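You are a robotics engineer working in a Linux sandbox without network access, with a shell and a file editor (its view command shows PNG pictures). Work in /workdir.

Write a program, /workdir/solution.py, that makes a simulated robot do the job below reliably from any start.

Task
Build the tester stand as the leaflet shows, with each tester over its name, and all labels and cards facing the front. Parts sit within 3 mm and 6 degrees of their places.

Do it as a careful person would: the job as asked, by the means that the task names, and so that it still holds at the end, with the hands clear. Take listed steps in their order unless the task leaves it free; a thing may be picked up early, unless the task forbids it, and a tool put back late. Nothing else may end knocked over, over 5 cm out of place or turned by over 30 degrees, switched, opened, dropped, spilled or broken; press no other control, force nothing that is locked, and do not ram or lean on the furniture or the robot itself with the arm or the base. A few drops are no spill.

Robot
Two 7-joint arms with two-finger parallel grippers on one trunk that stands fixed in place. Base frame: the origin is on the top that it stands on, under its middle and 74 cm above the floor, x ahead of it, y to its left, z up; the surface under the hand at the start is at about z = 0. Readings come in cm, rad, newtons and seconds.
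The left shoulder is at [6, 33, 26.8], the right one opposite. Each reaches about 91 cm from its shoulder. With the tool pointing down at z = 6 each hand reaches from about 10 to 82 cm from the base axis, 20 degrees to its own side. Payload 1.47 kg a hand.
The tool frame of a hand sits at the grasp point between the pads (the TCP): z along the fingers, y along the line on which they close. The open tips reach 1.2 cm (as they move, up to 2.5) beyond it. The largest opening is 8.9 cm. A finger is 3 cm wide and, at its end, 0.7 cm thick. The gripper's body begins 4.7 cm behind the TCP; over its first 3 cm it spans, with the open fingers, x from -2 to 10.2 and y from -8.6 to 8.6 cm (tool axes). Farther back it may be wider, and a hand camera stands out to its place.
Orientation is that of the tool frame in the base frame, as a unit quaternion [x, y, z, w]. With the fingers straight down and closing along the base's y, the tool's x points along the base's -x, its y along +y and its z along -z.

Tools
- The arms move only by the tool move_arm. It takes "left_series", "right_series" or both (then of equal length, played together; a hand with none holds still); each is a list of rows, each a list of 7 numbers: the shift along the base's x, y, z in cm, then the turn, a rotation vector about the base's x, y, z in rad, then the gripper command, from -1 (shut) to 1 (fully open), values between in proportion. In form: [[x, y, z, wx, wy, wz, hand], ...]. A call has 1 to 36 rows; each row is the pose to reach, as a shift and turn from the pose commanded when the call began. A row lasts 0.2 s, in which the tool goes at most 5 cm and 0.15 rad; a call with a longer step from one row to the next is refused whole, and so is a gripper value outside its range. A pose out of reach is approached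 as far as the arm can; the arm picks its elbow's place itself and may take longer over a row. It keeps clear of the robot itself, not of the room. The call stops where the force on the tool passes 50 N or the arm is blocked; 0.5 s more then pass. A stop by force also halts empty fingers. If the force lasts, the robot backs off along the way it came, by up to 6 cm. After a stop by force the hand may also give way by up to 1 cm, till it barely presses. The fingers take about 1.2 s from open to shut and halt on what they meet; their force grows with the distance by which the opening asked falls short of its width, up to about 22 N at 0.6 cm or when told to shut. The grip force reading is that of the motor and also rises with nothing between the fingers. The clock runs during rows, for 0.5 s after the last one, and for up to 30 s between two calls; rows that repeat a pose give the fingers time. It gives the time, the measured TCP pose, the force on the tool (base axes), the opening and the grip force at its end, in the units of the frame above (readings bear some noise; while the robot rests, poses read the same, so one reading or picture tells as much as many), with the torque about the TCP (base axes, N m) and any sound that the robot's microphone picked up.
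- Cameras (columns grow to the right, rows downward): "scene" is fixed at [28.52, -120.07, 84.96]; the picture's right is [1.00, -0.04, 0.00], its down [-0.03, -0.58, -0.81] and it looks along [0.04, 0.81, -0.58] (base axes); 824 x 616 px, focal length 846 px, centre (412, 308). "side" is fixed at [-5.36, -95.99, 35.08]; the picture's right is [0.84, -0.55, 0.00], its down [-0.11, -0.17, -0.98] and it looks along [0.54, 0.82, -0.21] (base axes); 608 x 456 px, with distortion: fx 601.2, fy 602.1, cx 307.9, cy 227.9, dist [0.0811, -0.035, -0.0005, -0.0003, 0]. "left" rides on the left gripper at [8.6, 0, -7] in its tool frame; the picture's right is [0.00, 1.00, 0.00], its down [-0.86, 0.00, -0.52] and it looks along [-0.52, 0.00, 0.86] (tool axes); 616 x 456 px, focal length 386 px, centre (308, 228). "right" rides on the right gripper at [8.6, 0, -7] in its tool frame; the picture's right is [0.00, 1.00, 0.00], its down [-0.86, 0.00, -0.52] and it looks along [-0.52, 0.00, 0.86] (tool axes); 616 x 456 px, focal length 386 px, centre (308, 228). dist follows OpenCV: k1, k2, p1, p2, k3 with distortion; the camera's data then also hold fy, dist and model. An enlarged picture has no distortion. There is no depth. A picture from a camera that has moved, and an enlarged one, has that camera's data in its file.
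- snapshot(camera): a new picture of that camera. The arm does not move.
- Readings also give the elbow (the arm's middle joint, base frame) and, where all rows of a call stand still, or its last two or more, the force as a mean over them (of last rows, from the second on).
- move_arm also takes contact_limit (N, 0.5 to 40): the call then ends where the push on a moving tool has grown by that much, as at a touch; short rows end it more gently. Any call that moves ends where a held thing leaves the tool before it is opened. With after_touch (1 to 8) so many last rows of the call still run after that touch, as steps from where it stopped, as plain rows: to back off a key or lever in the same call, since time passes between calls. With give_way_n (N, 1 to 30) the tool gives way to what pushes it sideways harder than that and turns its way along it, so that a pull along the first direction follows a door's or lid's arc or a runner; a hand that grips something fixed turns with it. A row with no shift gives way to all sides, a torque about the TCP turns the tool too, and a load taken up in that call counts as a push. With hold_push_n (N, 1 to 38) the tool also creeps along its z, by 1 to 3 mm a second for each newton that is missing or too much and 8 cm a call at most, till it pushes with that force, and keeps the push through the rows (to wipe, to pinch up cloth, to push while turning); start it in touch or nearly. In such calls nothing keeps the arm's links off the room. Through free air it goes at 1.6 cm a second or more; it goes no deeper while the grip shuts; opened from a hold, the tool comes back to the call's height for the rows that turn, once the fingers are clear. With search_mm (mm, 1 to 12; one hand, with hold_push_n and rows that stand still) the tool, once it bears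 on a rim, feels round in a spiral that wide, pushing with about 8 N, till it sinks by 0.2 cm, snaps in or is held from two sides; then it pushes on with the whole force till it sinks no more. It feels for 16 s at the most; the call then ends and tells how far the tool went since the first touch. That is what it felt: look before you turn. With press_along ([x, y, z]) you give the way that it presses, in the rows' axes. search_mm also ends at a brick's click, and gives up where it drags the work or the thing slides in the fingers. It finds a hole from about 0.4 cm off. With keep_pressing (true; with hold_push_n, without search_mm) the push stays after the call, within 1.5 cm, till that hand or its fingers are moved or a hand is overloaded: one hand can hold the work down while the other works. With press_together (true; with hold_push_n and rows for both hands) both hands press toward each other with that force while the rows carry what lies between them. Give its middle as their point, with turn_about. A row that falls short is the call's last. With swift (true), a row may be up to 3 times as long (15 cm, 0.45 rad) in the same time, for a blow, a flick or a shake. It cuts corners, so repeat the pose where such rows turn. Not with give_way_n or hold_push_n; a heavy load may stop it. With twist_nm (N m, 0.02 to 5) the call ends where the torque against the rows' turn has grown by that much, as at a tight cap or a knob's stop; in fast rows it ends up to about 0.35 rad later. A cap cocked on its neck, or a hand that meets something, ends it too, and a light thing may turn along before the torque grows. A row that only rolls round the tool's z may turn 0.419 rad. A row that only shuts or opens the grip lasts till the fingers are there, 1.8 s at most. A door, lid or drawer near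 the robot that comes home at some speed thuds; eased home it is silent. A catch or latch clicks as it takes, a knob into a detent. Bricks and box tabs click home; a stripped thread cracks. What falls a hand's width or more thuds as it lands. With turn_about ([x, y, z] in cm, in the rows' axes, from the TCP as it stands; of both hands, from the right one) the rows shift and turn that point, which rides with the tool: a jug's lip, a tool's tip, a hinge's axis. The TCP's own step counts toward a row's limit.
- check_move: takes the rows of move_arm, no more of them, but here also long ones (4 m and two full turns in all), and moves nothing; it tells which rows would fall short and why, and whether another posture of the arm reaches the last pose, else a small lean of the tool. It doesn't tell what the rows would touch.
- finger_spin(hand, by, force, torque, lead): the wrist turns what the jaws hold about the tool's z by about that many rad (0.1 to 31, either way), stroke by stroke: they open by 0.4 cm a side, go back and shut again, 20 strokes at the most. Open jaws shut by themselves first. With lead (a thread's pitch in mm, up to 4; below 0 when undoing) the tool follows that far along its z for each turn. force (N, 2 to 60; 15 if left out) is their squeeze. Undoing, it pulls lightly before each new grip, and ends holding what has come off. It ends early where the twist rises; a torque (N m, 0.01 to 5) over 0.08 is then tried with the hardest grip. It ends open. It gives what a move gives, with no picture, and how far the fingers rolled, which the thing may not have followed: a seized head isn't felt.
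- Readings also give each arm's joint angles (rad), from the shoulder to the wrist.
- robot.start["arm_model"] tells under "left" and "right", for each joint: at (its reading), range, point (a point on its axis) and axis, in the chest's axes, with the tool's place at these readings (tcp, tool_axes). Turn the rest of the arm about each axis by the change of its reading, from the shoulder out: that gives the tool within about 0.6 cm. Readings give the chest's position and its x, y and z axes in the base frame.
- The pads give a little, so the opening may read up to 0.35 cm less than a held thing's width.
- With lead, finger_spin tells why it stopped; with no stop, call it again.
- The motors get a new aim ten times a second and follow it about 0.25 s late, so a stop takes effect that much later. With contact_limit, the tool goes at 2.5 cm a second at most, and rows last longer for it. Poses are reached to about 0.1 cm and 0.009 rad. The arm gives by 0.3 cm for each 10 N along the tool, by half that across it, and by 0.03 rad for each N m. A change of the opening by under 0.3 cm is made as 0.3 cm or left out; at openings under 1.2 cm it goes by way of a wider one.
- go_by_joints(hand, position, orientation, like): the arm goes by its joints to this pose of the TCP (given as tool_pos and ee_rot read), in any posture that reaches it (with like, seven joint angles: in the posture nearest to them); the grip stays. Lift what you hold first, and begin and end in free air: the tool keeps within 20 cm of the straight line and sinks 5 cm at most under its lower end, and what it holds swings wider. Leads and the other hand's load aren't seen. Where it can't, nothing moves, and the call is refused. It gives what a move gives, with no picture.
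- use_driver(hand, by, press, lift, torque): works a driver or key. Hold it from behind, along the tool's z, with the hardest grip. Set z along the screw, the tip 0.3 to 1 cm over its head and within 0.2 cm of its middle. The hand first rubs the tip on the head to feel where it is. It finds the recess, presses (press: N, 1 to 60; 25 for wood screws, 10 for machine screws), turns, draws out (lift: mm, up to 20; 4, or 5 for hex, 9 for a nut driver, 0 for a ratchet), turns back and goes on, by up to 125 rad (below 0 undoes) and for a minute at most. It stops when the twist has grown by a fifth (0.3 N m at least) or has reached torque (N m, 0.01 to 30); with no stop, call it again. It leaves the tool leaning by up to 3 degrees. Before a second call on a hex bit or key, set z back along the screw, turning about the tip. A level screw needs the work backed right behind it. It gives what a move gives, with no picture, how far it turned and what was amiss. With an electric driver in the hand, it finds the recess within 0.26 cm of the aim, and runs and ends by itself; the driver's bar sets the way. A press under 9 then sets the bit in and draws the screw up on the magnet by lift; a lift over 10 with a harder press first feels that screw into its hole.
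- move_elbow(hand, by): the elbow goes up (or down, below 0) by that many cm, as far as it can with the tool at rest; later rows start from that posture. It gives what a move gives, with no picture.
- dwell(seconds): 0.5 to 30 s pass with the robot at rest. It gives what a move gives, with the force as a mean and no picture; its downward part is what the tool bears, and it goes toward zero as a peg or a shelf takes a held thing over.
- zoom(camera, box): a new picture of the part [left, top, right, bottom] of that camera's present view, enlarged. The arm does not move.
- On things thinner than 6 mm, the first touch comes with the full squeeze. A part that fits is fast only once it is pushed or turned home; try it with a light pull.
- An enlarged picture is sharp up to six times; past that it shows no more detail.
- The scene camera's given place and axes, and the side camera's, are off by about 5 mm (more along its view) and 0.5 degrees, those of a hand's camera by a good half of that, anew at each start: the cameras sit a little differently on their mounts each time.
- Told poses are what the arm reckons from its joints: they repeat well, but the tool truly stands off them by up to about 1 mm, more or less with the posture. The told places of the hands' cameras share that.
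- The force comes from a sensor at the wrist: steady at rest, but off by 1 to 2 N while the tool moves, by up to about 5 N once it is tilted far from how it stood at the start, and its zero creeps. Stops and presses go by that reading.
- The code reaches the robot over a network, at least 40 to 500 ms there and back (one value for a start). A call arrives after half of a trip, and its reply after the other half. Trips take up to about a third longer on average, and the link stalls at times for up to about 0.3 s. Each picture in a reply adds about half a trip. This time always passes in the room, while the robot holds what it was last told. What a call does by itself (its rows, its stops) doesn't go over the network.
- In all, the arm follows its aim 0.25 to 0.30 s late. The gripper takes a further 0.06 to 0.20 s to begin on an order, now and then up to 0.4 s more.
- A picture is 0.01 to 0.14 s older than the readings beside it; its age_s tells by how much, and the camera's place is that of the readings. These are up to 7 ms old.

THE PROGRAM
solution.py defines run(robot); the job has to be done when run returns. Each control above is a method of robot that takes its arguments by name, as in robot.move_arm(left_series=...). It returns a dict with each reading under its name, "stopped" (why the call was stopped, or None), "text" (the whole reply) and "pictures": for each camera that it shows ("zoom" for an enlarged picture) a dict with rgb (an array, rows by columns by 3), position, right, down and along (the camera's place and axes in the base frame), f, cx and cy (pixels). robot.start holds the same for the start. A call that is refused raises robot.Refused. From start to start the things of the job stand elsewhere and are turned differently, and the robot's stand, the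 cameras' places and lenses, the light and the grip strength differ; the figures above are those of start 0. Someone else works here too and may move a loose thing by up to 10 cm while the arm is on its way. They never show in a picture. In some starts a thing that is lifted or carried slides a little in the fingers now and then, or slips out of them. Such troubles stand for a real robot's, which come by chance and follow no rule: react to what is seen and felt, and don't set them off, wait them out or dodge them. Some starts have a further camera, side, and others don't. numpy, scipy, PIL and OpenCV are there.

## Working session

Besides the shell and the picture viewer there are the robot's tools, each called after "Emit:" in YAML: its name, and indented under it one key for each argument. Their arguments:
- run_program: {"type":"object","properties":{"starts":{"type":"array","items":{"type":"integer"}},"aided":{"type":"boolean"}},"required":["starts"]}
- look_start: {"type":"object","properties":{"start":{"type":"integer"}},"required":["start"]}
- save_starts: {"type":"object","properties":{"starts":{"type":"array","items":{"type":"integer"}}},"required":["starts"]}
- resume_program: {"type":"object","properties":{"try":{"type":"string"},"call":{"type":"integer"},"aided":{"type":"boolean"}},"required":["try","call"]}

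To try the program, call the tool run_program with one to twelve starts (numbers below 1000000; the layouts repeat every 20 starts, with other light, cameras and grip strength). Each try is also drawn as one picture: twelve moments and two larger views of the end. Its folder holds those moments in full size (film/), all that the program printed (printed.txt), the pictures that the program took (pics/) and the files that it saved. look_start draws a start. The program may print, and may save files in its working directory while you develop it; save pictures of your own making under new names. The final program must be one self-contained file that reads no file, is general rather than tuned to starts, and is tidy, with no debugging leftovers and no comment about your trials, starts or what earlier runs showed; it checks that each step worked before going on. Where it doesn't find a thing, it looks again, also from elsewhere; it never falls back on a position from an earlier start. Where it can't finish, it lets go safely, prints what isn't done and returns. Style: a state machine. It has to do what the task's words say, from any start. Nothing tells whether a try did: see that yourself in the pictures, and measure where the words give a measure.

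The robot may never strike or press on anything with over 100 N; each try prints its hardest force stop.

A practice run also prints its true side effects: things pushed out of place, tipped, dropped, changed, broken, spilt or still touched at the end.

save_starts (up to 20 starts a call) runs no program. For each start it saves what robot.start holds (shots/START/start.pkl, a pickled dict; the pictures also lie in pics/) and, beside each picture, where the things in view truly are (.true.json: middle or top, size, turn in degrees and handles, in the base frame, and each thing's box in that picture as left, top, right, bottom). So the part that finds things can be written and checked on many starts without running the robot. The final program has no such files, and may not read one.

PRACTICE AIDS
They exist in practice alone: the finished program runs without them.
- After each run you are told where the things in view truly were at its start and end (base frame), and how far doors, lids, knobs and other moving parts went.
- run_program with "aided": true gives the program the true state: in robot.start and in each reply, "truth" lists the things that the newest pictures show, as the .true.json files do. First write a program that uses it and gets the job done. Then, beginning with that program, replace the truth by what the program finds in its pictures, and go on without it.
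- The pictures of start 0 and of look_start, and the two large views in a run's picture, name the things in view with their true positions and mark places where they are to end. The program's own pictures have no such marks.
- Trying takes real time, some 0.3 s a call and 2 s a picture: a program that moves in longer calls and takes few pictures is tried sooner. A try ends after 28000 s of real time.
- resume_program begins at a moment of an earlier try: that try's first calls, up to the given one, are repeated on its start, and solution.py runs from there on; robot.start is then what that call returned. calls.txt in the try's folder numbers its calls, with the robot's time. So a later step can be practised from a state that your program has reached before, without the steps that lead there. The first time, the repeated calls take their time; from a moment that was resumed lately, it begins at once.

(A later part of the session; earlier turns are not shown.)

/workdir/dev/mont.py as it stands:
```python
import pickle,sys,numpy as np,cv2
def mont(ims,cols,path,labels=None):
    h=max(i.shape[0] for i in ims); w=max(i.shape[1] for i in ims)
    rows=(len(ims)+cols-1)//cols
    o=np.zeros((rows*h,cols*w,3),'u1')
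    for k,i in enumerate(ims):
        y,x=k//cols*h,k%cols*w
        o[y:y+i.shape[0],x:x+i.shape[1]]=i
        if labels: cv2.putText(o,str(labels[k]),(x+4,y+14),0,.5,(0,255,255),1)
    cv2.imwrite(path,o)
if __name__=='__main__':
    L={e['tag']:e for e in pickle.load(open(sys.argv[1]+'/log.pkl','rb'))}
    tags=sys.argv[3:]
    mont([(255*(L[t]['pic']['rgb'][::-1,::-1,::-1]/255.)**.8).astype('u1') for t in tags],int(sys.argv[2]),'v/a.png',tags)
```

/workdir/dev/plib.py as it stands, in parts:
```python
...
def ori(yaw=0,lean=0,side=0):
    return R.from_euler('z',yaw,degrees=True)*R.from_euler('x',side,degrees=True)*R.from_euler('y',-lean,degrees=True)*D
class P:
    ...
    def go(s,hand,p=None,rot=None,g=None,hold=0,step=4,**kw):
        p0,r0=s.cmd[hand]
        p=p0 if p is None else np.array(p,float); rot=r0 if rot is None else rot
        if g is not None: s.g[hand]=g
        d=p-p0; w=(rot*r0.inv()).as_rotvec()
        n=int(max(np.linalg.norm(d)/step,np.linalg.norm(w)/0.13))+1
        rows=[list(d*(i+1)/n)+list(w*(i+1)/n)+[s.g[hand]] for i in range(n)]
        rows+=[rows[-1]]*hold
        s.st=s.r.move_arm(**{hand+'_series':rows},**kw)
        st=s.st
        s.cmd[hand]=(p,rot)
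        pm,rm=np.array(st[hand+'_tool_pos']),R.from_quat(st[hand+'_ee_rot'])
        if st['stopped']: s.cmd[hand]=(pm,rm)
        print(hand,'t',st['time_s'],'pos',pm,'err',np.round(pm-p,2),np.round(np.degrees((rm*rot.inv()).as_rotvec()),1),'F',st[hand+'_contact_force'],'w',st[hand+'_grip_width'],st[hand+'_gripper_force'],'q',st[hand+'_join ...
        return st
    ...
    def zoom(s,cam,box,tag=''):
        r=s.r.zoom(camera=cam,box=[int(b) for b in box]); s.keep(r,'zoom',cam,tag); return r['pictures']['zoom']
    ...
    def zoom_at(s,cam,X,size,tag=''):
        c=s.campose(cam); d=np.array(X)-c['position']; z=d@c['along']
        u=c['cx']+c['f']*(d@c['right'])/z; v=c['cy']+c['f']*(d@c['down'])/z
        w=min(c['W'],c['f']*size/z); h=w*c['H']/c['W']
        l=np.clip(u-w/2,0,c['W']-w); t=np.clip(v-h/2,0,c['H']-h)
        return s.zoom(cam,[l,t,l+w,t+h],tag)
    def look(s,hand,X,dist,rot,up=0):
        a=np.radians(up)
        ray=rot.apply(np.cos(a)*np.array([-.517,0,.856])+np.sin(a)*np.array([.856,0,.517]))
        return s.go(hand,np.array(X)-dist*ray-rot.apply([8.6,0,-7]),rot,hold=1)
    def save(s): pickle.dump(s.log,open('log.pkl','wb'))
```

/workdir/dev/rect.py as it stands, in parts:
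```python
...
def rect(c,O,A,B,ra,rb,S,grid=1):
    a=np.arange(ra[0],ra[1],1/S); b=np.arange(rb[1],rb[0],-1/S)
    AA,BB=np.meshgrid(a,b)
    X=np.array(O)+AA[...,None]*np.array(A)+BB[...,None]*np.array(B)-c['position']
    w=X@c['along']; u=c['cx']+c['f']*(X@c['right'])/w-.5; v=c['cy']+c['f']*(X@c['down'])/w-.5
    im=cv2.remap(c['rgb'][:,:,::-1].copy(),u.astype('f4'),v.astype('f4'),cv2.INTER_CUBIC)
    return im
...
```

View /workdir/v/a.png

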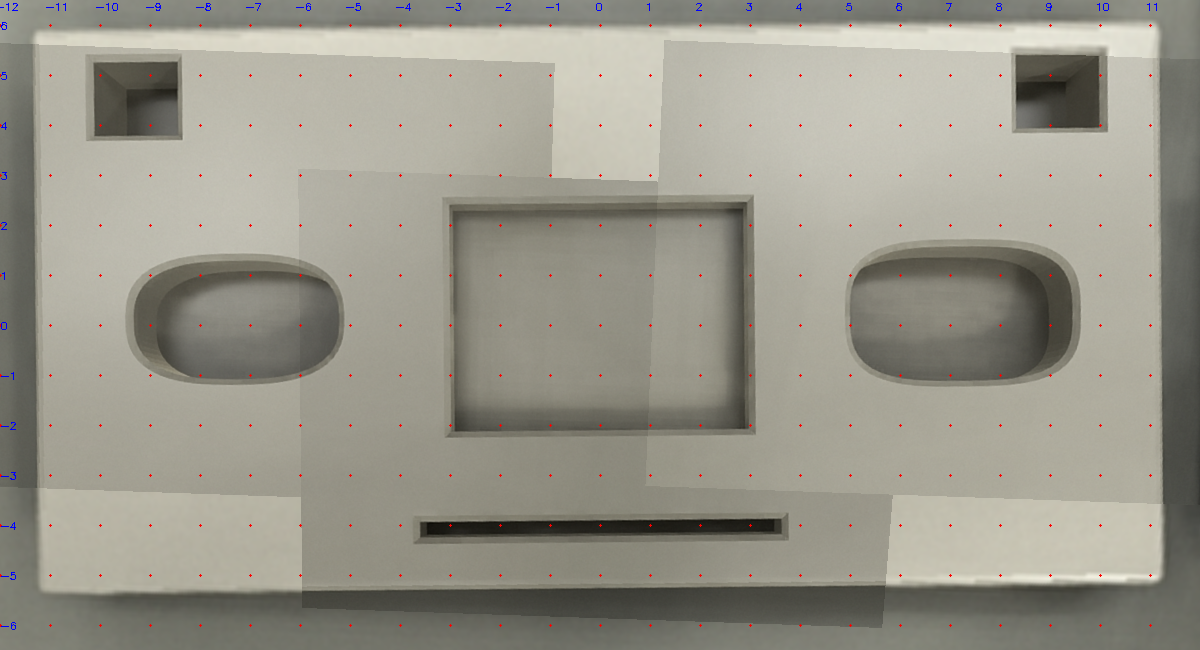

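```bash
cd /workdir; mkdir -p src; cat > src/a_geometry.py <<'EOF'
import itertools

import cv2
import numpy as np
from scipy.spatial.transform import Rotation

EX, EY, EZ = np.eye(3)


# ---------------------------------------------------------------- rigid motions
# A pose is a 4 x 4 matrix in cm; angles are in degrees unless named otherwise.

def pose(at=(0, 0, 0), turn=None):
    T = np.eye(4)
    T[:3, 3] = at
    if turn is not None:
        T[:3, :3] = turn
    return T


def shift(x=0.0, y=0.0, z=0.0):
    return pose((x, y, z))


def spin(axis, degrees):
    return pose(turn=Rotation.from_rotvec(np.radians(degrees) * np.asarray(axis, float)).as_matrix())


def twist(x):
    """The pose for a shift and a rotation vector (rad)."""
    return pose(x[:3], Rotation.from_rotvec(x[3:]).as_matrix())


def inverse(T):
    return pose(-T[:3, :3].T @ T[:3, 3], T[:3, :3].T)


def carry(T, points):
    return np.asarray(points, float) @ T[:3, :3].T + T[:3, 3]


def step_between(A, B):
    """Shift and rotation vector (rad), in base axes, that lead from pose A to pose B."""
    return np.r_[B[:3, 3] - A[:3, 3], Rotation.from_matrix(B[:3, :3] @ A[:3, :3].T).as_rotvec()]


def stepped(A, step):
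    return pose(A[:3, 3] + step[:3], Rotation.from_rotvec(step[3:]).as_matrix() @ A[:3, :3])


def apart(A, B):
    """Distance and angle between two poses."""
    step = step_between(A, B)
    return np.linalg.norm(step[:3]), np.degrees(np.linalg.norm(step[3:]))


def raised(T, dz):
    return shift(z=dz) @ T


def heading(T):
    return np.degrees(np.arctan2(T[1, 0], T[0, 0]))


def tilt(T):
    return np.degrees(np.arccos(np.clip(T[2, 2], -1, 1)))


def unit(v):
    return v / np.maximum(np.linalg.norm(v, axis=-1, keepdims=True), 1e-9)


def dot(a, b):
    return np.sum(a * b, axis=-1)
EOF
cat > src/b_shapes.py <<'EOF'


# ---------------------------------------------------------------- shapes
# A shape's frame lies in the middle of its foot: x to the right as seen from the front,
# y to the back, z up.

EDGE_PITCH = 0.25


def oval(a, b, power, angles):
    c, s = np.cos(angles), np.sin(angles)
    r = (np.abs(c) ** power + np.abs(s) ** power) ** (-1 / power)
    return np.stack([a * r * c, b * r * s], axis=-1)


def box_span(start, ray, low, high):
    """Where the lines start + t * ray enter and leave a box."""
    ray = np.where(np.abs(ray) < 1e-9, 1e-9, ray)
    t0, t1 = (low - start) / ray, (high - start) / ray
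    return np.minimum(t0, t1).max(axis=-1), np.maximum(t0, t1).min(axis=-1)


class Blocks:
    """A shape made of boxes with rounded edges and of holes with chamfered mouths."""

    def __init__(self):
        self.boxes = []
        self.edges = np.zeros((0, 14))

    def add_edge(self, points, tangent, normal_a, normal_b, radius=0.0, weight=1.0):
        columns = [np.broadcast_to(v, points.shape) for v in (points, tangent, normal_a, normal_b)]
        extras = np.broadcast_to([radius, weight], (len(points), 2))
        self.edges = np.vstack([self.edges, np.hstack(columns + [extras])])

    def add_line(self, a, b, normal_a, normal_b, radius=0.0, weight=1.0):
        length = np.linalg.norm(b - a)
        count = max(2, int(length / EDGE_PITCH + 0.5))
        trim = min(0.3 * length, 0.08 + radius)
        along = np.linspace(trim, length - trim, count)[:, None]
        self.add_edge(a + along * unit(b - a), unit(b - a), normal_a, normal_b, radius, weight)

    def add_box(self, size, at=(0, 0, 0), radius=0.0, weight=1.0, foot_weight=0.3):
        half = np.array(size) / 2
        middle = np.array(at) + EZ * half[2]
        self.boxes.append((middle - half, middle + half))
        axes = np.eye(3)
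        for i, j, k in ((0, 1, 2), (1, 0, 2), (2, 0, 1)):
            for sj, sk in itertools.product((-1, 1), repeat=2):
                centre = middle + sj * half[j] * axes[j] + sk * half[k] * axes[k]
                share = foot_weight if k == 2 and sk < 0 else 1.0
                self.add_line(centre - half[i] * axes[i], centre + half[i] * axes[i],
                              sj * axes[j], sk * axes[k], radius, weight * share)
        return self

    def add_square_hole(self, at, size, chamfer):
        half = np.array(size) / 2
        for (i, out), side in itertools.product(((0, EX), (1, EY)), (-1, 1)):
            along, slope = np.cross(EZ, out), unit(EZ - side * out)
            for grow, depth, other in ((chamfer, 0, EZ), (0, chamfer, -side * out)):
                centre = np.array(at) + side * out * (half[i] + grow) - EZ * depth
                reach = along * (half[1 - i] + grow)
                self.add_line(centre - reach, centre + reach, slope, other)
        return self

    def add_oval_hole(self, at, size, power, chamfer):
        angles = np.linspace(0, 2 * np.pi, 48, endpoint=False)
        ring = np.c_[oval(size[0] / 2, size[1] / 2, power, angles), np.zeros(len(angles))]
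        tangent = unit(np.roll(ring, -1, 0) - np.roll(ring, 1, 0))
        out = np.cross(tangent, EZ)
        self.add_edge(ring + at + chamfer * out, tangent, unit(EZ - out), EZ)
        self.add_edge(ring + at - chamfer * EZ, tangent, unit(EZ - out), -out)
        return self

    @property
    def bounds(self):
        return np.min([b[0] for b in self.boxes], 0), np.max([b[1] for b in self.boxes], 0)

    def contour(self, eye):
        """Points of the edges seen from the eye, the direction across each, and their weights."""
        points, tangent, a, b = (self.edges[:, i:i + 3] for i in (0, 3, 6, 9))
        radius, weight = self.edges[:, 12:13], self.edges[:, 13]
        ray = unit(eye - points)
        sees_a, sees_b = dot(a, ray) > 0, dot(b, ray) > 0
        across = unit(np.cross(ray, tangent))
        across *= np.where(dot(across, a + b) < 0, -1, 1)[:, None]
        inner = sees_a & sees_b
        points = points + radius * (np.where(inner[:, None], unit(a + b), across) - a - b)
        weight = weight * np.where(inner & (radius[:, 0] > 0), 0.3, 1.0)
        keep = (sees_a | sees_b) & (np.abs(dot(ray, tangent)) < 0.985)
        keep &= ~self.hides(points, eye, -0.02 - 0.3 * radius.max())
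        return points[keep], across[keep], weight[keep]

    def hides(self, points, eye, margin):
        hidden = np.zeros(len(points), bool)
        for low, high in self.boxes:
            enter, leave = box_span(points, eye - points, low - margin, high + margin)
            hidden |= (enter < leave) & (leave > 0) & (enter < 1)
        return hidden


class Bottle:
    """A shape with oval sections, given as rows of height, half width and half depth."""

    def __init__(self, sections, power, cap_from, cap_power):
        self.sections = np.array(sections, float)
        self.power, self.cap_from, self.cap_power = power, cap_from, cap_power
        top = self.sections[-1, 0]
        corner = np.array([*self.sections[:, 1:].max(axis=0), top])
        self.bounds = corner * [-1, -1, 0], corner
        self.boxes = [self.bounds]
        run = np.r_[0, np.cumsum(np.linalg.norm(np.diff(self.sections, axis=0), axis=1))]
        stops = np.linspace(0, run[-1], int(top / 0.1))
        z, a, b = (np.interp(stops, run, column)[:, None] for column in self.sections.T)
        angles = np.linspace(0, 2 * np.pi, 64, endpoint=False)
        rings = oval(a, b, self.power_at(z), angles)
        self.skin = np.dstack([rings, np.broadcast_to(z, rings.shape[:2])])
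        around = np.roll(self.skin, -1, 1) - np.roll(self.skin, 1, 1)
        self.normals = unit(np.cross(around, np.gradient(self.skin, axis=0)))
        self.normals[0], self.normals[-1] = -EZ, EZ
        a, b = self.half_widths(cap_from)
        self.seam = np.c_[oval(a, b, self.power_at(cap_from), angles[::2]), np.full(32, cap_from)]

    def power_at(self, z):
        return np.interp(z, [self.cap_from - 1, self.cap_from], [self.power, self.cap_power])

    def half_widths(self, z):
        return (np.interp(z, self.sections[:, 0], self.sections[:, i]) for i in (1, 2))

    def contour(self, eye):
        facing = dot(self.normals, unit(eye - self.skin))
        points, across, weights = [], [], []
        for axis, weight in ((0, 0.7), (1, 0.4)):
            ahead = [np.roll(v, -1, axis) for v in (facing, self.skin, self.normals)]
            turns = facing * ahead[0] < 0
            turns[-1] &= axis == 1
            share = (facing[turns] / (facing[turns] - ahead[0][turns]))[:, None]
            points.append(self.skin[turns] * (1 - share) + ahead[1][turns] * share)
            across.append(unit(self.normals[turns] * (1 - share) + ahead[2][turns] * share))
            weights.append(np.full(len(share), weight))
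        tangent, ray = unit(np.roll(self.seam, -1, 0) - np.roll(self.seam, 1, 0)), unit(eye - self.seam)
        front = dot(np.cross(tangent, EZ), ray) > 0.15
        points.append(self.seam[front])
        across.append(unit(np.cross(ray, tangent))[front])
        weights.append(np.ones(front.sum()))
        points, across, weights = (np.concatenate(v) for v in (points, across, weights))
        keep = ~self.hides(points, eye, -0.05)
        return points[keep], across[keep], weights[keep]

    def hides(self, points, eye, margin):
        low, high = self.bounds
        enter, leave = box_span(points, eye - points, low - margin, high + margin)
        enter = np.maximum(enter, 0)
        hidden = enter < leave
        t = np.linspace(enter[hidden], leave[hidden], 24)[..., None]
        x, y, z = np.moveaxis(points[hidden] + t * (eye - points[hidden]), -1, 0)
        a, b = (np.maximum(w + margin, 1e-3) for w in self.half_widths(z))
        power = self.power_at(z)
        hidden[hidden] = (np.abs(x / a) ** power + np.abs(y / b) ** power < 1).any(axis=0)
        return hidden
EOF
cat > src/d_fit.py <<'EOF'


# ---------------------------------------------------------------- fitting shapes to pictures

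class Placed:
    """Anything whose pose T can be estimated: a thing, a camera's mount or an arm's error."""

    def __init__(self, T=None, shape=None):
        self.T = np.eye(4) if T is None else T
        self.shape = shape

    def hides(self, points, eye, margin):
        back = inverse(self.T)
        return self.shape.hides(carry(back, points), carry(back, eye), margin)


class View:
    """One picture, the pose of its camera and the parts of the robot that may hide things."""

    def __init__(self, picture, mount=None, error=None, hands=()):
        self.rgb = np.asarray(picture["rgb"], np.float32)
        self.f, self.centre = picture["f"], np.array([picture["cx"], picture["cy"]]) - 0.5
        self.size = np.array(self.rgb.shape[1::-1])
        axes = np.column_stack([picture[key] for key in ("right", "down", "along")])
        self.told = pose(picture["position"], Rotation.from_matrix(axes).as_matrix())
        self.mount, self.error, self.hands = mount or Placed(), error or Placed(), list(hands)
        self.blurs = {}

    @property
    def camera(self):
        return self.error.T @ self.told @ self.mount.T

    def project(self, points):
        """Pixels and depths of points in the base frame."""
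        local = carry(inverse(self.camera), points)
        depth = np.maximum(local[..., 2], 1e-3)
        return self.centre + self.f * local[..., :2] / depth[..., None], depth

    def rays(self, pixels):
        flat = (np.asarray(pixels, float) - self.centre) / self.f
        return np.concatenate([flat, np.ones_like(flat[..., :1])], axis=-1) @ self.camera[:3, :3].T

    def within(self, pixels, border=0.0):
        return np.all((pixels >= border) & (pixels <= self.size - 1 - border), axis=-1)

    def blurred(self, sigma):
        sigma = 0.7 * 2 ** max(0, round(np.log2(sigma / 0.7)))
        if sigma not in self.blurs:
            self.blurs[sigma] = cv2.GaussianBlur(self.rgb, (0, 0), sigma)
        return self.blurs[sigma]

    def slope(self, points):
        """How the pixels of points change with their places: n x 2 x 3."""
        pixels, depth = self.project(points)
        axes = self.camera[:3, :3].T
        return (self.f * axes[:2] - (pixels - self.centre)[..., None] * axes[2]) / depth[:, None, None]


def sample(image, pixels):
    flat = np.asarray(pixels, np.float32).reshape(-1, 2)
    padded = np.zeros((len(flat) // 1024 + 1, 1024, 2), np.float32)
    padded.reshape(-1, 2)[:len(flat)] = flat
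    values = cv2.remap(image, padded, None, cv2.INTER_LINEAR, borderMode=cv2.BORDER_REPLICATE)
    return values.reshape(-1, *image.shape[2:])[:len(flat)].reshape(pixels.shape[:-1] + image.shape[2:])


class EdgeMatch:
    """The edges that a picture shows near the contour of a thing, up to reach (cm) away."""

    TAPS, PEAKS = 29, 4

    def __init__(self, view, thing, reach, others):
        self.view, self.thing = view, thing
        eye = view.camera[:3, 3]
        local, across, weight = thing.shape.contour(carry(inverse(thing.T), eye))
        points = carry(thing.T, local)
        pixels, depth = view.project(points)
        keep = view.within(pixels, 4) & (depth > 3)
        for other in view.hands + [other for other in others if other is not thing]:
            keep[keep] = ~other.hides(points[keep], eye, 0.06)
        self.local, self.weight, self.pixels = local[keep], weight[keep], pixels[keep]
        self.scale = view.f / depth[keep]
        if len(self.local):
            self.normal = unit((across[keep] @ thing.T[:3, :3].T @ view.camera[:3, :3])[:, :2])
            self.find_peaks(reach)

    def find_peaks(self, reach):
        half = self.TAPS // 2
        self.span = np.maximum(reach * self.scale, 2.0)
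        step = np.maximum(self.span / (half - 2), 0.5)
        sideways = self.normal[:, ::-1] * [1, -1] * np.maximum(0.04 * self.scale, 0.7)[:, None]
        offsets = np.arange(-half, half + 1) * step[:, None]
        line = self.pixels[:, None] + offsets[..., None] * self.normal[:, None]
        image = self.view.blurred(0.7 * np.median(step))
        profile = np.mean([sample(image, line + k * sideways[:, None]) for k in range(-2, 3)], axis=0)
        change = np.linalg.norm(profile[:, 2:] - profile[:, :-2], axis=-1) / np.minimum(step, 1)[:, None]
        change /= np.sqrt(np.maximum(profile[:, 1:-1].mean(axis=-1), 30) / 130)
        before, middle, after = change[:, :-2], change[:, 1:-1], change[:, 2:]
        peak = (middle > before) & (middle >= after) & self.view.within(line[:, 2:-2], 1)
        best = np.argsort(-middle * peak, axis=1)[:, :self.PEAKS]
        before, middle, after, peak, offsets = (np.take_along_axis(v, best, 1) for v in (
            before, middle, after, peak, offsets[:, 2:-2]))
        bend = np.minimum(before - 2 * middle + after, -1e-6)
        self.found = offsets + step[:, None] * np.clip(0.5 * (before - after) / bend, -0.5, 0.5)
        floor = np.maximum(7.0, 0.25 * middle[:, :1])
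        self.belief = peak * middle ** 3 / (middle ** 3 + floor ** 3)

    def gaps(self, width):
        """For each point, the way (px) to its likely edge and the trust in that edge."""
        points = carry(self.thing.T, self.local)
        way = self.found - dot(self.view.project(points)[0] - self.pixels, self.normal)[:, None]
        odds = self.belief * np.exp(-0.5 * (way / width[:, None]) ** 2)
        total = odds.sum(axis=1)
        return points, dot(odds, way) / np.maximum(total, 1e-9), total / (total + 0.15)


def fit(views, things, free, reaches=(0.6, 0.3, 0.15, 0.1), others=()):
    """Adjusts the poses in free till the things' contours lie on the pictures' edges.

    free maps each pose holder to its likely error (3 shifts in cm, 3 turns in degrees), in its
    own frame or, given as a pair, in another frame. Returns the remaining errors likewise.
    """
    holders = list(free)
    frames = [free[h][1] if isinstance(free[h], tuple) and len(free[h]) == 2 else h.T for h in holders]
    spreads = [free[h][0] if isinstance(free[h], tuple) and len(free[h]) == 2 else free[h] for h in holders]
    units = np.tile([1, 1, 1] + [np.pi / 180] * 3, len(holders))
    prior = np.diag((np.maximum(np.concatenate(spreads), 1e-4) * units) ** -2.0)
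    starts = [inverse(frame) @ holder.T for frame, holder in zip(frames, holders)]
    x, normal = np.zeros(len(prior)), prior
    for reach in reaches:
        matches = [EdgeMatch(view, thing, reach, [*things, *others]) for view in views for thing in things]
        for share in (0.6, 0.45, 0.3, 0.22, 0.22):
            normal, pull = prior.copy(), -prior @ x
            for match in matches:
                if not len(match.local):
                    continue
                view, width = match.view, np.maximum(share * match.span, 0.7)
                points, way, trust = match.gaps(width)
                slope = np.einsum("ni,nij->nj", match.normal, view.slope(points))
                rows = np.zeros((len(points), len(x)))
                for holder, sign, outer in ((match.thing, 1, np.eye(4)), (view.error, -1, np.eye(4)),
                                            (view.mount, -1, view.error.T @ view.told)):
                    if holder in free:
                        i = 6 * holders.index(holder)
                        frame = outer @ frames[i // 6] @ pose(x[i:i + 3])
                        rows[:, i:i + 3] = sign * slope @ frame[:3, :3]
                        rows[:, i + 3:i + 6] = sign * np.cross(points - frame[:3, 3], slope) @ frame[:3, :3]
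                weight = trust * match.weight / (1.0 + (0.03 * match.scale) ** 2 + width ** 2)
                normal += rows.T @ (rows * weight[:, None])
                pull += rows.T @ (way * weight)
            x += np.linalg.solve(normal, pull)
            for i, holder in enumerate(holders):
                holder.T = frames[i] @ twist(x[6 * i:6 * i + 6]) @ starts[i]
    errors = np.sqrt(np.diag(np.linalg.inv(normal))) / units
    return {holder: errors[6 * i:6 * i + 6] for i, holder in enumerate(holders)}


def support(views, thing, others=(), slack=0.05):
    """The share of a thing's visible contour that lies on edges of the pictures."""
    got = total = 0.0
    for view in views:
        match = EdgeMatch(view, thing, 3 * slack, others)
        if len(match.local):
            close = np.abs(match.found) < np.maximum(slack * match.scale, 1.0)[:, None]
            got += match.weight @ np.minimum(1.5 * (match.belief * close).max(axis=1), 1)
            total += match.weight.sum()
    return got / max(total, 10.0)
EOF
cat > dev/dv.py <<'EOF'
import pickle,sys,os,time
for _f in ('a_geometry','b_shapes','d_fit'): exec(open('/workdir/src/%s.py'%_f).read())
from mont import mont
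np.set_printoptions(precision=3,suppress=True,linewidth=170)
def draw(view,things,others=(),scale=1,flip=True,gain=.8):
    im=(255*(view.rgb[:,:,::-1]/255.)**gain).astype('u1')
    if scale!=1: im=cv2.resize(im,None,fx=scale,fy=scale,interpolation=cv2.INTER_CUBIC if scale>1 else cv2.INTER_AREA)
    im=np.ascontiguousarray(im)
    for t in things:
        m=EdgeMatch(view,t,.15,list(things)+list(others))
        if not len(m.local): continue
        close=(m.belief*(np.abs(m.found)<np.maximum(.05*m.scale,1)[:,None])).max(1)
        for p,c in zip((m.pixels+.5)*scale-.5,close):
            cv2.circle(im,(int(p[0]*8),int(p[1]*8)),8,(0,255,0) if c>.4 else (0,0,255),-1,cv2.LINE_AA,3)
    return im[::-1,::-1].copy() if flip else im
def show(T): return '%s yaw %.2f tilt %.2f'%(np.round(T[:3,3],3),heading(T),tilt(T))
def finger_shape(w):
    s=Blocks(); tip=2.45-1.25*(w/8.9)**2.5
    for sg in (-1,1):
        s.add_box((3.1,1.35,4.1),(0,sg*(w/2+.675),tip-4.1))
    return s
def logviews(run,mounts):
    L=pickle.load(open(run+'/log.pkl','rb')); V={}; err={}
    for e in L:
        st=e['st']; h=e['cam']
        tool=pose(st[h+'_tool_pos'],Rotation.from_quat(st[h+'_ee_rot']).as_matrix())
        V[e['tag']]=View(e['pic'],mounts[h],err.setdefault((h,st['time_s']),Placed()),[Placed(tool,finger_shape(st[h+'_grip_width']))])
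    return V
def shapefit(make,p0,thing,views,free,fixed=(),reach=.1,iters=4,others=(),sig=.15,extra=()):
    """alternate pose fit and shape parameter fit (point-to-contour distances)"""
    from scipy.spatial import cKDTree
    p=dict(p0); keys=[k for k in p if k not in fixed]
    for it in range(iters):
        thing.shape=make(p)
        fit(views,[thing,*extra],free,(reach*1.5,reach),others)
        J=[];r=[];W=[]
        shapes=[make({**p,k:p[k]+.01}) for k in keys]
        for v in views:
            m=EdgeMatch(v,thing,reach,[*others,*extra])
            if not len(m.local): continue
            pts,way,tr=m.gaps(np.maximum(.35*m.span,.7))
            sl=np.einsum('ni,nij->nj',m.normal,v.slope(pts))
            eye=carry(inverse(thing.T),v.camera[:3,3]); cols=[]
            for s in shapes:
                q,ac,_=s.contour(eye); d,i=cKDTree(q).query(m.local)
                dd=dot(q[i]-m.local,ac[i])[:,None]*ac[i]
                dd[np.linalg.norm(dd,axis=1)>.03]=0
                cols.append(dot(sl,dd@thing.T[:3,:3].T)/.01)
            J.append(np.array(cols).T); r.append(way); W.append(tr*m.weight/(1+(.03*m.scale)**2))
        J=np.vstack(J); r=np.concatenate(r); W=np.concatenate(W)
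        A=J.T@(J*W[:,None])+np.eye(len(keys))/sig**2
        d=np.linalg.solve(A,J.T@(W*r)-np.array([p[k]-p0[k] for k in keys])/sig**2)
        for k,x in zip(keys,d): p[k]+=x
    thing.shape=make(p)
    print({k:round(float(v),3) for k,v in p.items()})
    return p
EOF
cat > dev/m1.py <<'EOF'
from dv import *
M={'left':Placed(),'right':Placed()}
V=logviews('runs/004_start0',M)
def make(p):
    s=Blocks().add_box((p['W'],p['D'],2.4),radius=p['r'],foot_weight=0.1)
    for sg in (-1,1): s.add_square_hole((sg*p['su'],p['sv'],2.4),(p['sw'],p['sd']),p['sc'])
    s.add_square_hole((0,p['rv'],2.4),(p['rw'],p['rd']),p['rc'])
    s.add_square_hole((0,p['tv'],2.4),(p['tw'],p['td']),p['tc'])
    s.add_oval_hole((-p['lu'],p['lv'],2.4),(p['lw'],p['ld']),p['lp'],p['pc'])
    s.add_oval_hole((p['fu'],p['fv'],2.4),(p['fw'],p['fd']),p['fp'],p['pc'])
    return s
p=dict(W=22.4,D=11.2,r=.12,su=9.2,sv=4.2,sw=1.68,sd=1.48,sc=.1,rv=-.2,rw=5.95,rd=4.55,rc=.12,tv=-4.4,tw=7.2,td=.32,tc=.12,lu=7.2,lv=-.2,lw=4.05,ld=2.35,lp=2.6,fu=7.2,fv=-.2,fw=4.45,fd=2.7,fp=3.,pc=.14)
S=Placed(pose((27.75,-1.25,0))@spin(EZ,-87.6),make(p))
vs=[v for k,v in V.items() if k.startswith('stand')]
full=[V['stand%d'%i] for i in range(5)]
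t=time.time()
e=fit(full,[S],{S:[2,2,.02,.02,.02,3],M['left']:[.3,.3,.3,.3,.3,.3]},(1.2,.8,.5,.3,.15))
print(time.time()-t,show(S.T),step_between(np.eye(4),M['left'].T),e[S],e[M['left']],[round(support([v],S),2) for v in vs])
errs={v.error:([.05,.05,.05,.05,.05,.05],v.told) for v in full}
e=fit(vs,[S],{S:[2,2,.02,.02,.02,3],M['left']:[.3,.3,.3,.3,.3,.3],**errs},(.2,.1))
print(time.time()-t,show(S.T),step_between(np.eye(4),M['left'].T),e[S],e[M['left']],[round(support([v],S),2) for v in vs])
p=shapefit(make,p,S,vs,{S:[2,2,.02,.02,.02,3],M['left']:[.3,.3,.3,.3,.3,.3],**errs},fixed=('W','D'),iters=6)
print(show(S.T),step_between(np.eye(4),M['left'].T),[round(support([v],S),2) for v in vs])
for v in full: print(step_between(v.told,v.error.T@v.told)*[1,1,1,57,57,57])
pickle.dump(M['left'].T,open('dev/ml0.pkl','wb'))
mont([draw(V[k],[S]) for k in ('stand1','stand1_0','stand1_1','stand3_2')],2,'v/a.png')
EOF
python3 dev/m1.py
```

```text
0.21208405494689941 [27.38  -1.333  0.077] yaw -87.90 tilt 0.00 [ 0.046 -0.354  0.072  0.003 -0.004  0.006] [0.005 0.004 0.011 0.02  0.019 0.126] [0.045 0.03  0.013 0.058 0.097 0.105] [np.float64(0.63), np.float64(0.94), np.float64(0.99), np.float64(1.0), np.float64(0.67), np.float64(0.98), np.float64(0.97), np.float64(0.96), np.float64(0.71), np.float64(0.96), np.float64(0.94), np.float64(0.95), np.float64(0.59), np.float64(0.91), np.float64(0.89), np.float64(0.88), np.float64(0.63), np.float64(0.89), np.float64(0.9), np.float64(0.95)]
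0.5560331344604492 [27.395 -1.326  0.077] yaw -87.80 tilt 0.02 [ 0.043 -0.361  0.089  0.002 -0.004  0.005] [0.032 0.031 0.02  0.019 0.018 0.117] [0.044 0.032 0.03  0.037 0.076 0.098] [np.float64(0.65), np.float64(0.98), np.float64(0.88), np.float64(1.0), np.float64(0.67), np.float64(0.97), np.float64(0.99), np.float64(0.98), np.float64(0.71), np.float64(0.95), np.float64(0.94), np.float64(0.94), np.float64(0.59), np.float64(0.96), np.float64(0.9), np.float64(0.97), np.float64(0.63), np.float64(0.95), np.float64(0.91), np.float64(0.93)]
{'W': 22.4, 'D': 11.2, 'r': 0.133, 'su': 9.189, 'sv': 4.236, 'sw': 1.681, 'sd': 1.48, 'sc': 0.1, 'rv': -0.19, 'rw': 5.946, 'rd': 4.548, 'rc': 0.107, 'tv': -4.403, 'tw': 7.205, 'td': 0.313, 'tc': 0.117, 'lu': 7.227, 'lv': -0.185, 'lw': 4.121, 'ld': 2.384, 'lp': 2.715, 'fu': 7.222, 'fv': -0.185, 'fw': 4.461, 'fd': 2.708, 'fp': 3.238, 'pc': 0.1}
[27.39  -1.324  0.076] yaw -87.78 tilt 0.02 [ 0.027 -0.343  0.091  0.002 -0.003  0.005] [np.float64(0.67), np.float64(0.98), np.float64(0.88), np.float64(1.0), np.float64(0.7), np.float64(1.0), np.float64(1.0), np.float64(0.99), np.float64(0.72), np.float64(0.97), np.float64(0.94), np.float64(0.96), np.float64(0.62), np.float64(0.98), np.float64(0.9), np.float64(0.97), np.float64(0.66), np.float64(0.95), np.float64(0.9), np.float64(0.98)]
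[-0.027 -0.02   0.01  -0.007 -0.11  -0.006]
[ 0.003  0.027 -0.013 -0.022 -0.017 -0.011]
[ 0.003 -0.    -0.02  -0.016 -0.018  0.043]
[ 0.013  0.011  0.002 -0.05   0.035 -0.014]
[ 0.007 -0.019  0.027  0.086  0.019 -0.008]
```

View /workdir/v/a.png

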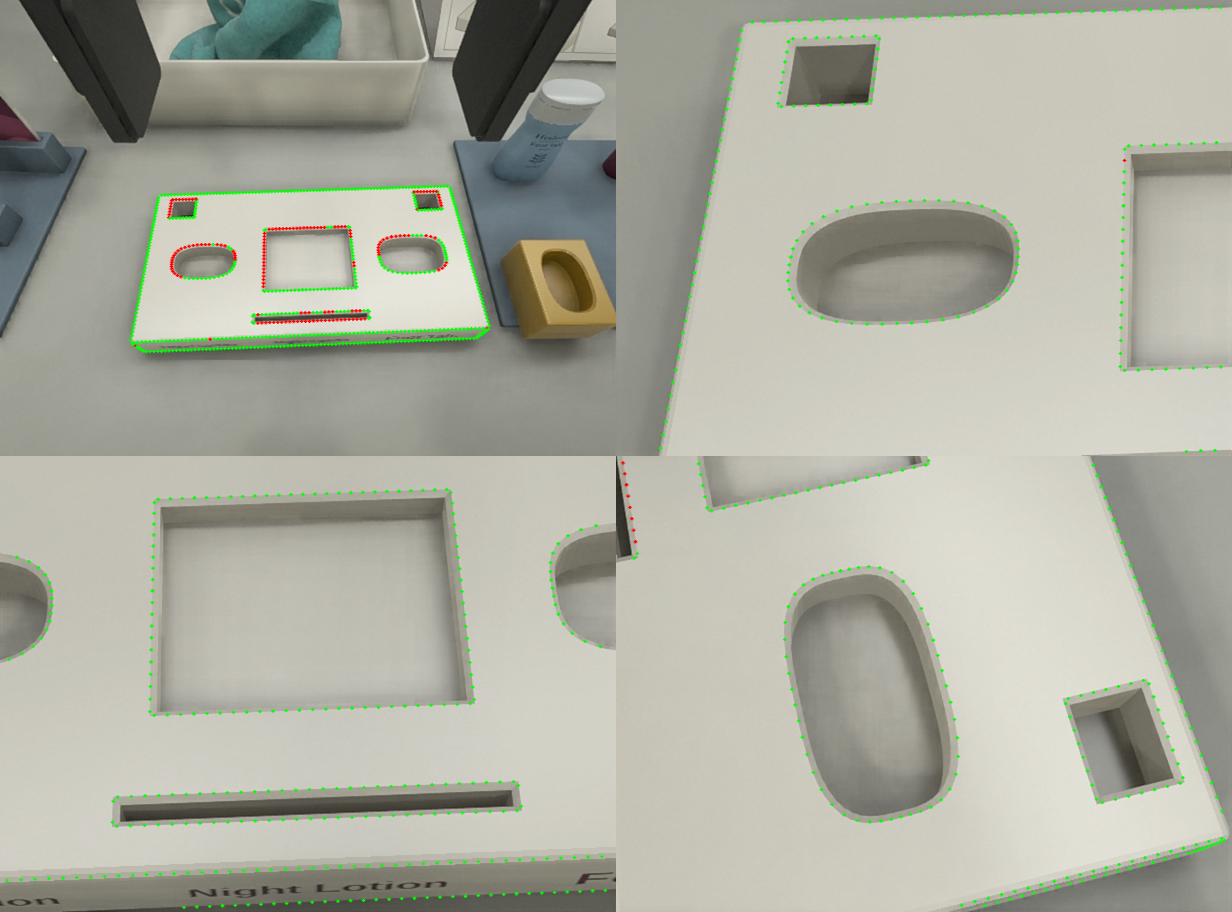

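```bash
cd /workdir; python3 - <<'EOF'
s=open('dev/plib.py').read()
s=s.replace("if st['stopped']: s.cmd","if st['stopped'] or np.linalg.norm(pm-p)>.4: s.cmd")
open('dev/plib.py','w').write(s)
EOF
cat > dev/p3.py <<'EOF'
def run(robot):
    p=P(robot)
    T=p.truth
    for rows in ([[0,0,-5,0,0,0,1]],[[-26,-12,-10,0,0,0,1],[-26,-12,-18,0,0,0,1],[0,0,0,0,0,0,1]],[[0,0,0,0,0,1.5,1],[0,0,0,0,0,3,1],[0,0,0,0,0,4.5,1]],[[0,0,0,0,0,-1.5,1],[0,0,0,0,0,-3,1],[0,0,0,0,0,-4.5,1]],[[0,35,0,0,0,0,1]],[[-41,17,-15,0,0,0,1]]):
        r=robot.check_move(right_series=rows); print('CM',{k:v for k,v in r.items() if k!='truth'})
    S=np.array(T['tester stand'][0]['centre'])+[0,0,1.2]
    p.go('left',[35,38,35],ori())
    for i,(yaw,lean,d) in enumerate([(0,-20,27),(0,15,27),(70,0,27),(-80,0,27)]):
        p.look('right',S,d,ori(yaw,lean),up=5)
        p.zoom_at('right',S,26,'stand%d'%i)
    C=np.array([31,-23,5.])
    for i,(yaw,lean,d) in enumerate([(-130,30,32),(-90,35,32),(-50,35,32),(-15,30,28),(45,25,30),(90,30,32)]):
        p.look('right',C,d,ori(yaw,lean),up=5)
        for n in ('night lotion tester','hand lotion tester','foot talc tester','plinth'):
            p.zoom_at('right',np.array(T[n][0]['centre']),16 if n!='plinth' else 10,'t%d_%s'%(i,n.split()[0]))
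    p.go('right',[30,-15,25],ori(0,15),hold=2)
    for d in ([0,0,0],[.03,0,0],[.06,0,0],[.06,.03,0],[.06,.06,0],[.06,.06,.03],[0,0,0],[.2,.2,.2],[0,0,0]):
        p.go('right',np.array([30,-15,25])+d,hold=1)
        c=p.zoom('right',[0,0,100,74]); print('   cam',c['position'],c['along'],c['right'])
    for d in (.1,.2,.3,.2,0):
        p.go('right',rot=ori(0,15+d),hold=1)
        c=p.zoom('right',[0,0,100,74]); print('   cam',c['position'],c['along'],c['right'])
    p.log=[e for e in p.log if e['tag']]
    p.save()
EOF
cat dev/plib.py dev/p3.py > solution.py
```

```text
(no output)
```

Emit:
run_program:
  starts: [0]
  aided: true

```text
start 0: the program ran to its end; ended at 54 s after 74 calls; force stops 0; side effects: none; picture: runs/005_start0/film.png
truly, at the start (base frame, cm): tester stand middle [27.4, -1.3, 1.2], turned -88.0 degrees; plinth middle [25.0, -17.7, 2.2], turned -179.0 degrees; night lotion tester middle [36.3, -28.3, 5.9], turned -90.0 degrees; hand lotion tester middle [26.7, -28.3, 5.4], turned -90.0 degrees; foot talc tester middle [36.3, -19.0, 4.8], turned -90.0 degrees; grooved post middle [31.0, 35.4, 5.8], turned -93.0 degrees; grooved post middle [30.3, 22.4, 5.8], turned -93.0 degrees; header card middle [37.3, 28.5, 9.3], turned -93.0 degrees; price ticket middle [25.4, 29.2, 2.7], turned -93.0 degrees; tester board middle [31.5, -23.5, 0.3], turned -90.0 degrees; tester stand leaflet middle [60.8, -35.9, 13.3], turned -92.0 degrees; baby t-shirt middle [54.1, 3.0, 3.8], its own corners (two of the hem, then the upper outer ends) [[49.3, -0.6, 0.6], [52.6, 0.8, 0.6], [62.3, -2.1, 1.1], [50.5, 12.2, 0.5]], the middle of its top edge [62.2, 7.5, 1.1], 24% lying open; card board middle [31.2, 28.9, 1.9], turned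 -93.0 degrees; linen basket middle [53.5, 4.0, 3.5], turned -90.0 degrees
truly, at the end (base frame, cm): tester stand middle [27.4, -1.3, 1.2], turned -88.0 degrees; plinth middle [25.0, -17.7, 2.2], turned -179.0 degrees; night lotion tester middle [36.3, -28.3, 5.9], turned -90.0 degrees; hand lotion tester middle [26.7, -28.3, 5.4], turned -90.0 degrees; foot talc tester middle [36.3, -19.0, 4.8], turned -90.0 degrees; grooved post middle [31.0, 35.4, 5.8], turned -93.0 degrees; grooved post middle [30.3, 22.4, 5.8], turned -93.0 degrees; header card middle [37.3, 28.5, 9.3], turned -93.0 degrees; tester board middle [31.5, -23.5, 0.3], turned -90.0 degrees; card board middle [31.2, 28.9, 1.9], turned -93.0 degrees; baby t-shirt middle [54.1, 3.0, 3.8], its own corners (two of the hem, then the upper outer ends) [[49.3, -0.6, 0.6], [52.6, 0.8, 0.6], [62.3, -2.1, 1.1], [50.5, 12.2, 0.5]], the middle of its top edge [62.2, 7.5, 1.1], 24% lying open; linen basket middle [53.5, 4.0, 3.5], turned -90.0 degrees; tester stand leaflet middle [60.8, -35.9, 13.3], turned -92.0 degrees
03 1.e+00 9.e-04]
right t 41.5 pos [ 29.96 -15.02  24.97] err [-0.1  -0.08 -0.03] [ 0.  -0.3 -0.1] F [0.0, 0.2, -0.1] w 8.88 0.1 q [1.984, -1.272, -0.75, 2.592, -0.983, 1.693, -1.555] 
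   cam [ 19.83 -14.97  29.43] [ 0.7238 -0.0009 -0.6901] [2.e-03 1.e+00 9.e-04]
right t 42.8 pos [ 30.06 -15.03  25.06] err [ 0.   -0.09  0.03] [ 0.  -0.3 -0.1] F [-0.1, 0.1, -0.2] w 8.88 0.0 q [1.984, -1.271, -0.75, 2.588, -0.983, 1.695, -1.557] 
   cam [ 19.93 -14.98  29.53] [ 0.724  -0.0008 -0.6898] [1.9e-03 1.0e+00 8.0e-04]
right t 44.2 pos [ 29.96 -15.    25.05] err [-0.04  0.    0.05] [ 0.  -0.3 -0.1] F [-0.2, 0.0, -0.3] w 8.88 0.0 q [1.984, -1.271, -0.749, 2.59, -0.981, 1.695, -1.555] 
   cam [ 19.83 -14.98  29.52] [ 0.7238 -0.0008 -0.69  ] [1.8e-03 1.0e+00 7.0e-04]
right t 45.5 pos [ 30.21 -14.81  25.21] err [ 0.01 -0.01  0.01] [ 0.  -0.3 -0.1] F [-0.2, 0.2, -0.2] w 8.88 0.1 q [1.99, -1.26, -0.754, 2.58, -0.983, 1.691, -1.559] 
   cam [ 20.09 -14.79  29.66] [ 0.7237 -0.0013 -0.6901] [2.3e-03 1.0e+00 5.0e-04]
right t 46.9 pos [ 29.99 -15.    25.  ] err [-0.01  0.    0.  ] [ 0.  -0.3 -0.1] F [-0.2, 0.1, 0.1] w 8.88 0.1 q [1.983, -1.271, -0.75, 2.592, -0.983, 1.691, -1.557] 
   cam [ 19.86 -14.98  29.42] [ 7.240e-01 -4.000e-04 -6.898e-01] [1.4e-03 1.0e+00 9.0e-04]
right t 48.2 pos [ 29.99 -15.    25.  ] err [-0.01  0.    0.  ] [ 0.  -0.2 -0.1] F [-0.1, 0.0, 0.2] w 8.88 0.0 q [1.983, -1.269, -0.75, 2.592, -0.983, 1.691, -1.557] 
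   cam [ 19.86 -14.98  29.42] [ 7.240e-01 -6.000e-04 -6.898e-01] [1.4e-03 1.0e+00 7.0e-04]
right t 49.6 pos [ 30. -15.  25.] err [0. 0. 0.] [ 0.  -0.1 -0.1] F [-0.1, 0.0, 0.2] w 8.88 0.1 q [1.983, -1.269, -0.75, 2.592, -0.983, 1.691, -1.557] 
   cam [ 19.86 -14.97  29.42] [ 7.240e-01 -6.000e-04 -6.898e-01] [1.5e-03 1.0e+00 8.0e-04]
right t 51.0 pos [ 30. -15.  25.] err [0. 0. 0.] [ 0.   0.  -0.1] F [-0.2, 0.0, 0.3] w 8.88 0.0 q [1.983, -1.269, -0.75, 2.592, -0.983, 1.691, -1.557] 
   cam [ 19.86 -14.97  29.42] [ 7.240e-01 -6.000e-04 -6.898e-01] [1.5e-03 1.0e+00 8.0e-04]
right t 52.3 pos [ 30. -15.  25.] err [0. 0. 0.] [ 0.  -0.1 -0.1] F [-0.2, 0.0, 0.2] w 8.88 0.0 q [1.983, -1.269, -0.75, 2.592, -0.983, 1.691, -1.557] 
   cam [ 19.86 -14.97  29.42] [ 7.240e-01 -6.000e-04 -6.898e-01] [1.5e-03 1.0e+00 7.0e-04]
right t 53.7 pos [ 30. -15.  25.] err [0. 0. 0.] [ 0.  -0.3 -0.1] F [-0.2, 0.1, 0.2] w 8.88 0.1 q [1.983, -1.269, -0.75, 2.592, -0.983, 1.691, -1.557] 
   cam [ 19.86 -14.98  29.42] [ 7.240e-01 -6.000e-04 -6.898e-01] [1.5e-03 1.0e+00 8.0e-04]
```

```bash
cd /workdir; head -17 runs/005_start0/printed.txt | cut -c1-1100
```

```text
CM {'stopped': None, 'text': 'every row is in reach', 'every row is in reach': '', 'pictures': {}}
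CM {'stopped': None, 'text': "right hand would fall short: row 1, 2, 3 (row 1: the arm would meet the robot's body; short by 6.1 cm and 0.0 rad; another posture of the arm reaches the last pose)", 'right hand would fall short': "row 1, 2, 3 (row 1: the arm would meet the robot's body; short by 6.1 cm and 0.0 rad; another posture of the arm reaches the last pose)", 'pictures': {}}
CM {'stopped': None, 'text': 'right hand would fall short: row 2, 3 (row 2: joint 7 at its end (1 is at the shoulder); short by 0.0 cm and 1.536 rad; another posture of the arm reaches the last pose)', 'right hand would fall short': 'row 2, 3 (row 2: joint 7 at its end (1 is at the shoulder); short by 0.0 cm and 1.536 rad; another posture of the arm reaches the last pose)', 'pictures': {}}
CM {'stopped': None, 'text': 'every row is in reach', 'every row is in reach': '', 'pictures': {}}
CM {'stopped': None, 'text': 'right hand would fall short: row 1 (row 1: the arm would meet the other arm; short by 5.4 cm and 0.0 rad; no clear posture reaches the last pose from here; it does with the tool turned by [0.367, 0.367, 0.0] rad about the base axes)', 'right hand would fall short': 'row 1 (row 1: the arm would meet the other arm; short by 5.4 cm and 0.0 rad; no clear posture reaches the last pose from here; it does with the tool turned by [0.367, 0.367, 0.0] rad about the base axes)', 'pictures': {}}
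CM {'stopped': None, 'text': "right hand would fall short: row 1 (row 1: the arm would meet the robot's body; short by 7.2 cm and 0.0 rad; no clear posture reaches the last pose from here; it does with the tool turned by [0.367, 0.367, 0.0] rad about the base axes)", 'right hand would fall short': "row 1 (row 1: the arm would meet the robot's body; short by 7.2 cm and 0.0 rad; no clear posture reaches the last pose from here; it does with the tool turned by [0.367, 0.367, 0.0] rad about the base axes)", 'pictures': {}}
left t 2.7 pos [34.99 38.05 35.03] err [-0.01  0.05  0.03] [-0.1 -0.2  0. ] F [0.5, 0.2, 0.4] w 8.88 0.2 q [1.105, -1.012, -0.693, 2.19, -0.59, 1.792, -2.599] 
right t 4.8 pos [30.16 -1.31 19.71] err [-0.04 -0.01 -0.02] [ 0.1 -0.1  0.1] F [0.1, -0.3, 0.0] w 8.88 0.0 q [1.574, -0.021, -0.787, 2.135, 0.241, 1.279, -2.452] 
right t 6.9 pos [19.72 -1.39 18.22] err [-0.04 -0.09  0.02] [ 0.3 -0.2  0. ] F [0.1, 0.2, -0.2] w 8.88 0.0 q [1.585, -0.445, -0.274, 2.616, -0.466, 0.941, -1.538] 
right t 10.1 pos [26.27 -4.39 19.65] err [-0.    0.    0.01] [ 0.3  0.  -0.2] F [0.1, 0.0, -0.3] w 8.88 0.0 q [1.861, -0.557, -0.826, 2.482, -0.447, 1.098, -3.028] 
right t 15.4 pos [26.77  1.87 19.63] err [-0.06 -0.07 -0.01] [ 0.  0. -0.] F [0.1, -0.1, 0.1] w 8.88 0.0 q [1.487, -0.192, -0.436, 2.321, -0.096, 0.997, -0.634] 
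right t 18.2 pos [ 41.04 -11.07  21.11] err [-0.   -0.04  0.04] [-0.2  0.2 -0. ] F [-0.2, 0.1, -0.4] w 8.88 0.1 q [1.244, 0.318, -0.7, 1.763, 0.026, 1.635, -0.36] 
right t 21.3 pos [30.95 -6.08 19.66] err [-0.05 -0.04  0.01] [-0.1 -0.3  0. ] F [-0.4, 0.3, -0.4] w 8.88 0.0 q [1.489, 0.12, -0.48, 2.025, -0.267, 1.538, -0.492] 
right t 24.6 pos [ 20.09 -10.08  19.69] err [-0.01 -0.08  0.04] [-0.2 -0.3  0.2] F [-0.2, 0.4, -0.3] w 8.88 0.1 q [1.728, -0.37, -0.29, 2.517, -0.532, 1.471, -0.606] 
right t 27.6 pos [ 19.07 -19.79  18.89] err [-0.05  0.03  0.05] [ 0.1 -0.2  0.2] F [-0.1, 0.6, -0.1] w 8.88 0.1 q [1.775, -1.283, -0.229, 3.014, -0.698, 1.634, -1.114] 
right t 30.1 pos [ 20.1  -23.84  19.61] err [-1.99  8.07 -1.51] [  1.   -3.2 -39.8] F [0.3, 0.6, 0.0] w 8.88 0.0 q [1.819, -1.904, -0.209, 3.114, -0.742, 1.965, -1.621] 
right t 32.0 pos [ 20.11 -23.84  19.62] err [-10.89  14.78  -1.45] [ -1.8   0.9 -84.9] F [0.2, 0.7, 0.0] w 8.88 0.1 q [1.819, -1.902, -0.209, 3.114, -0.74, 1.965, -1.62] 
```

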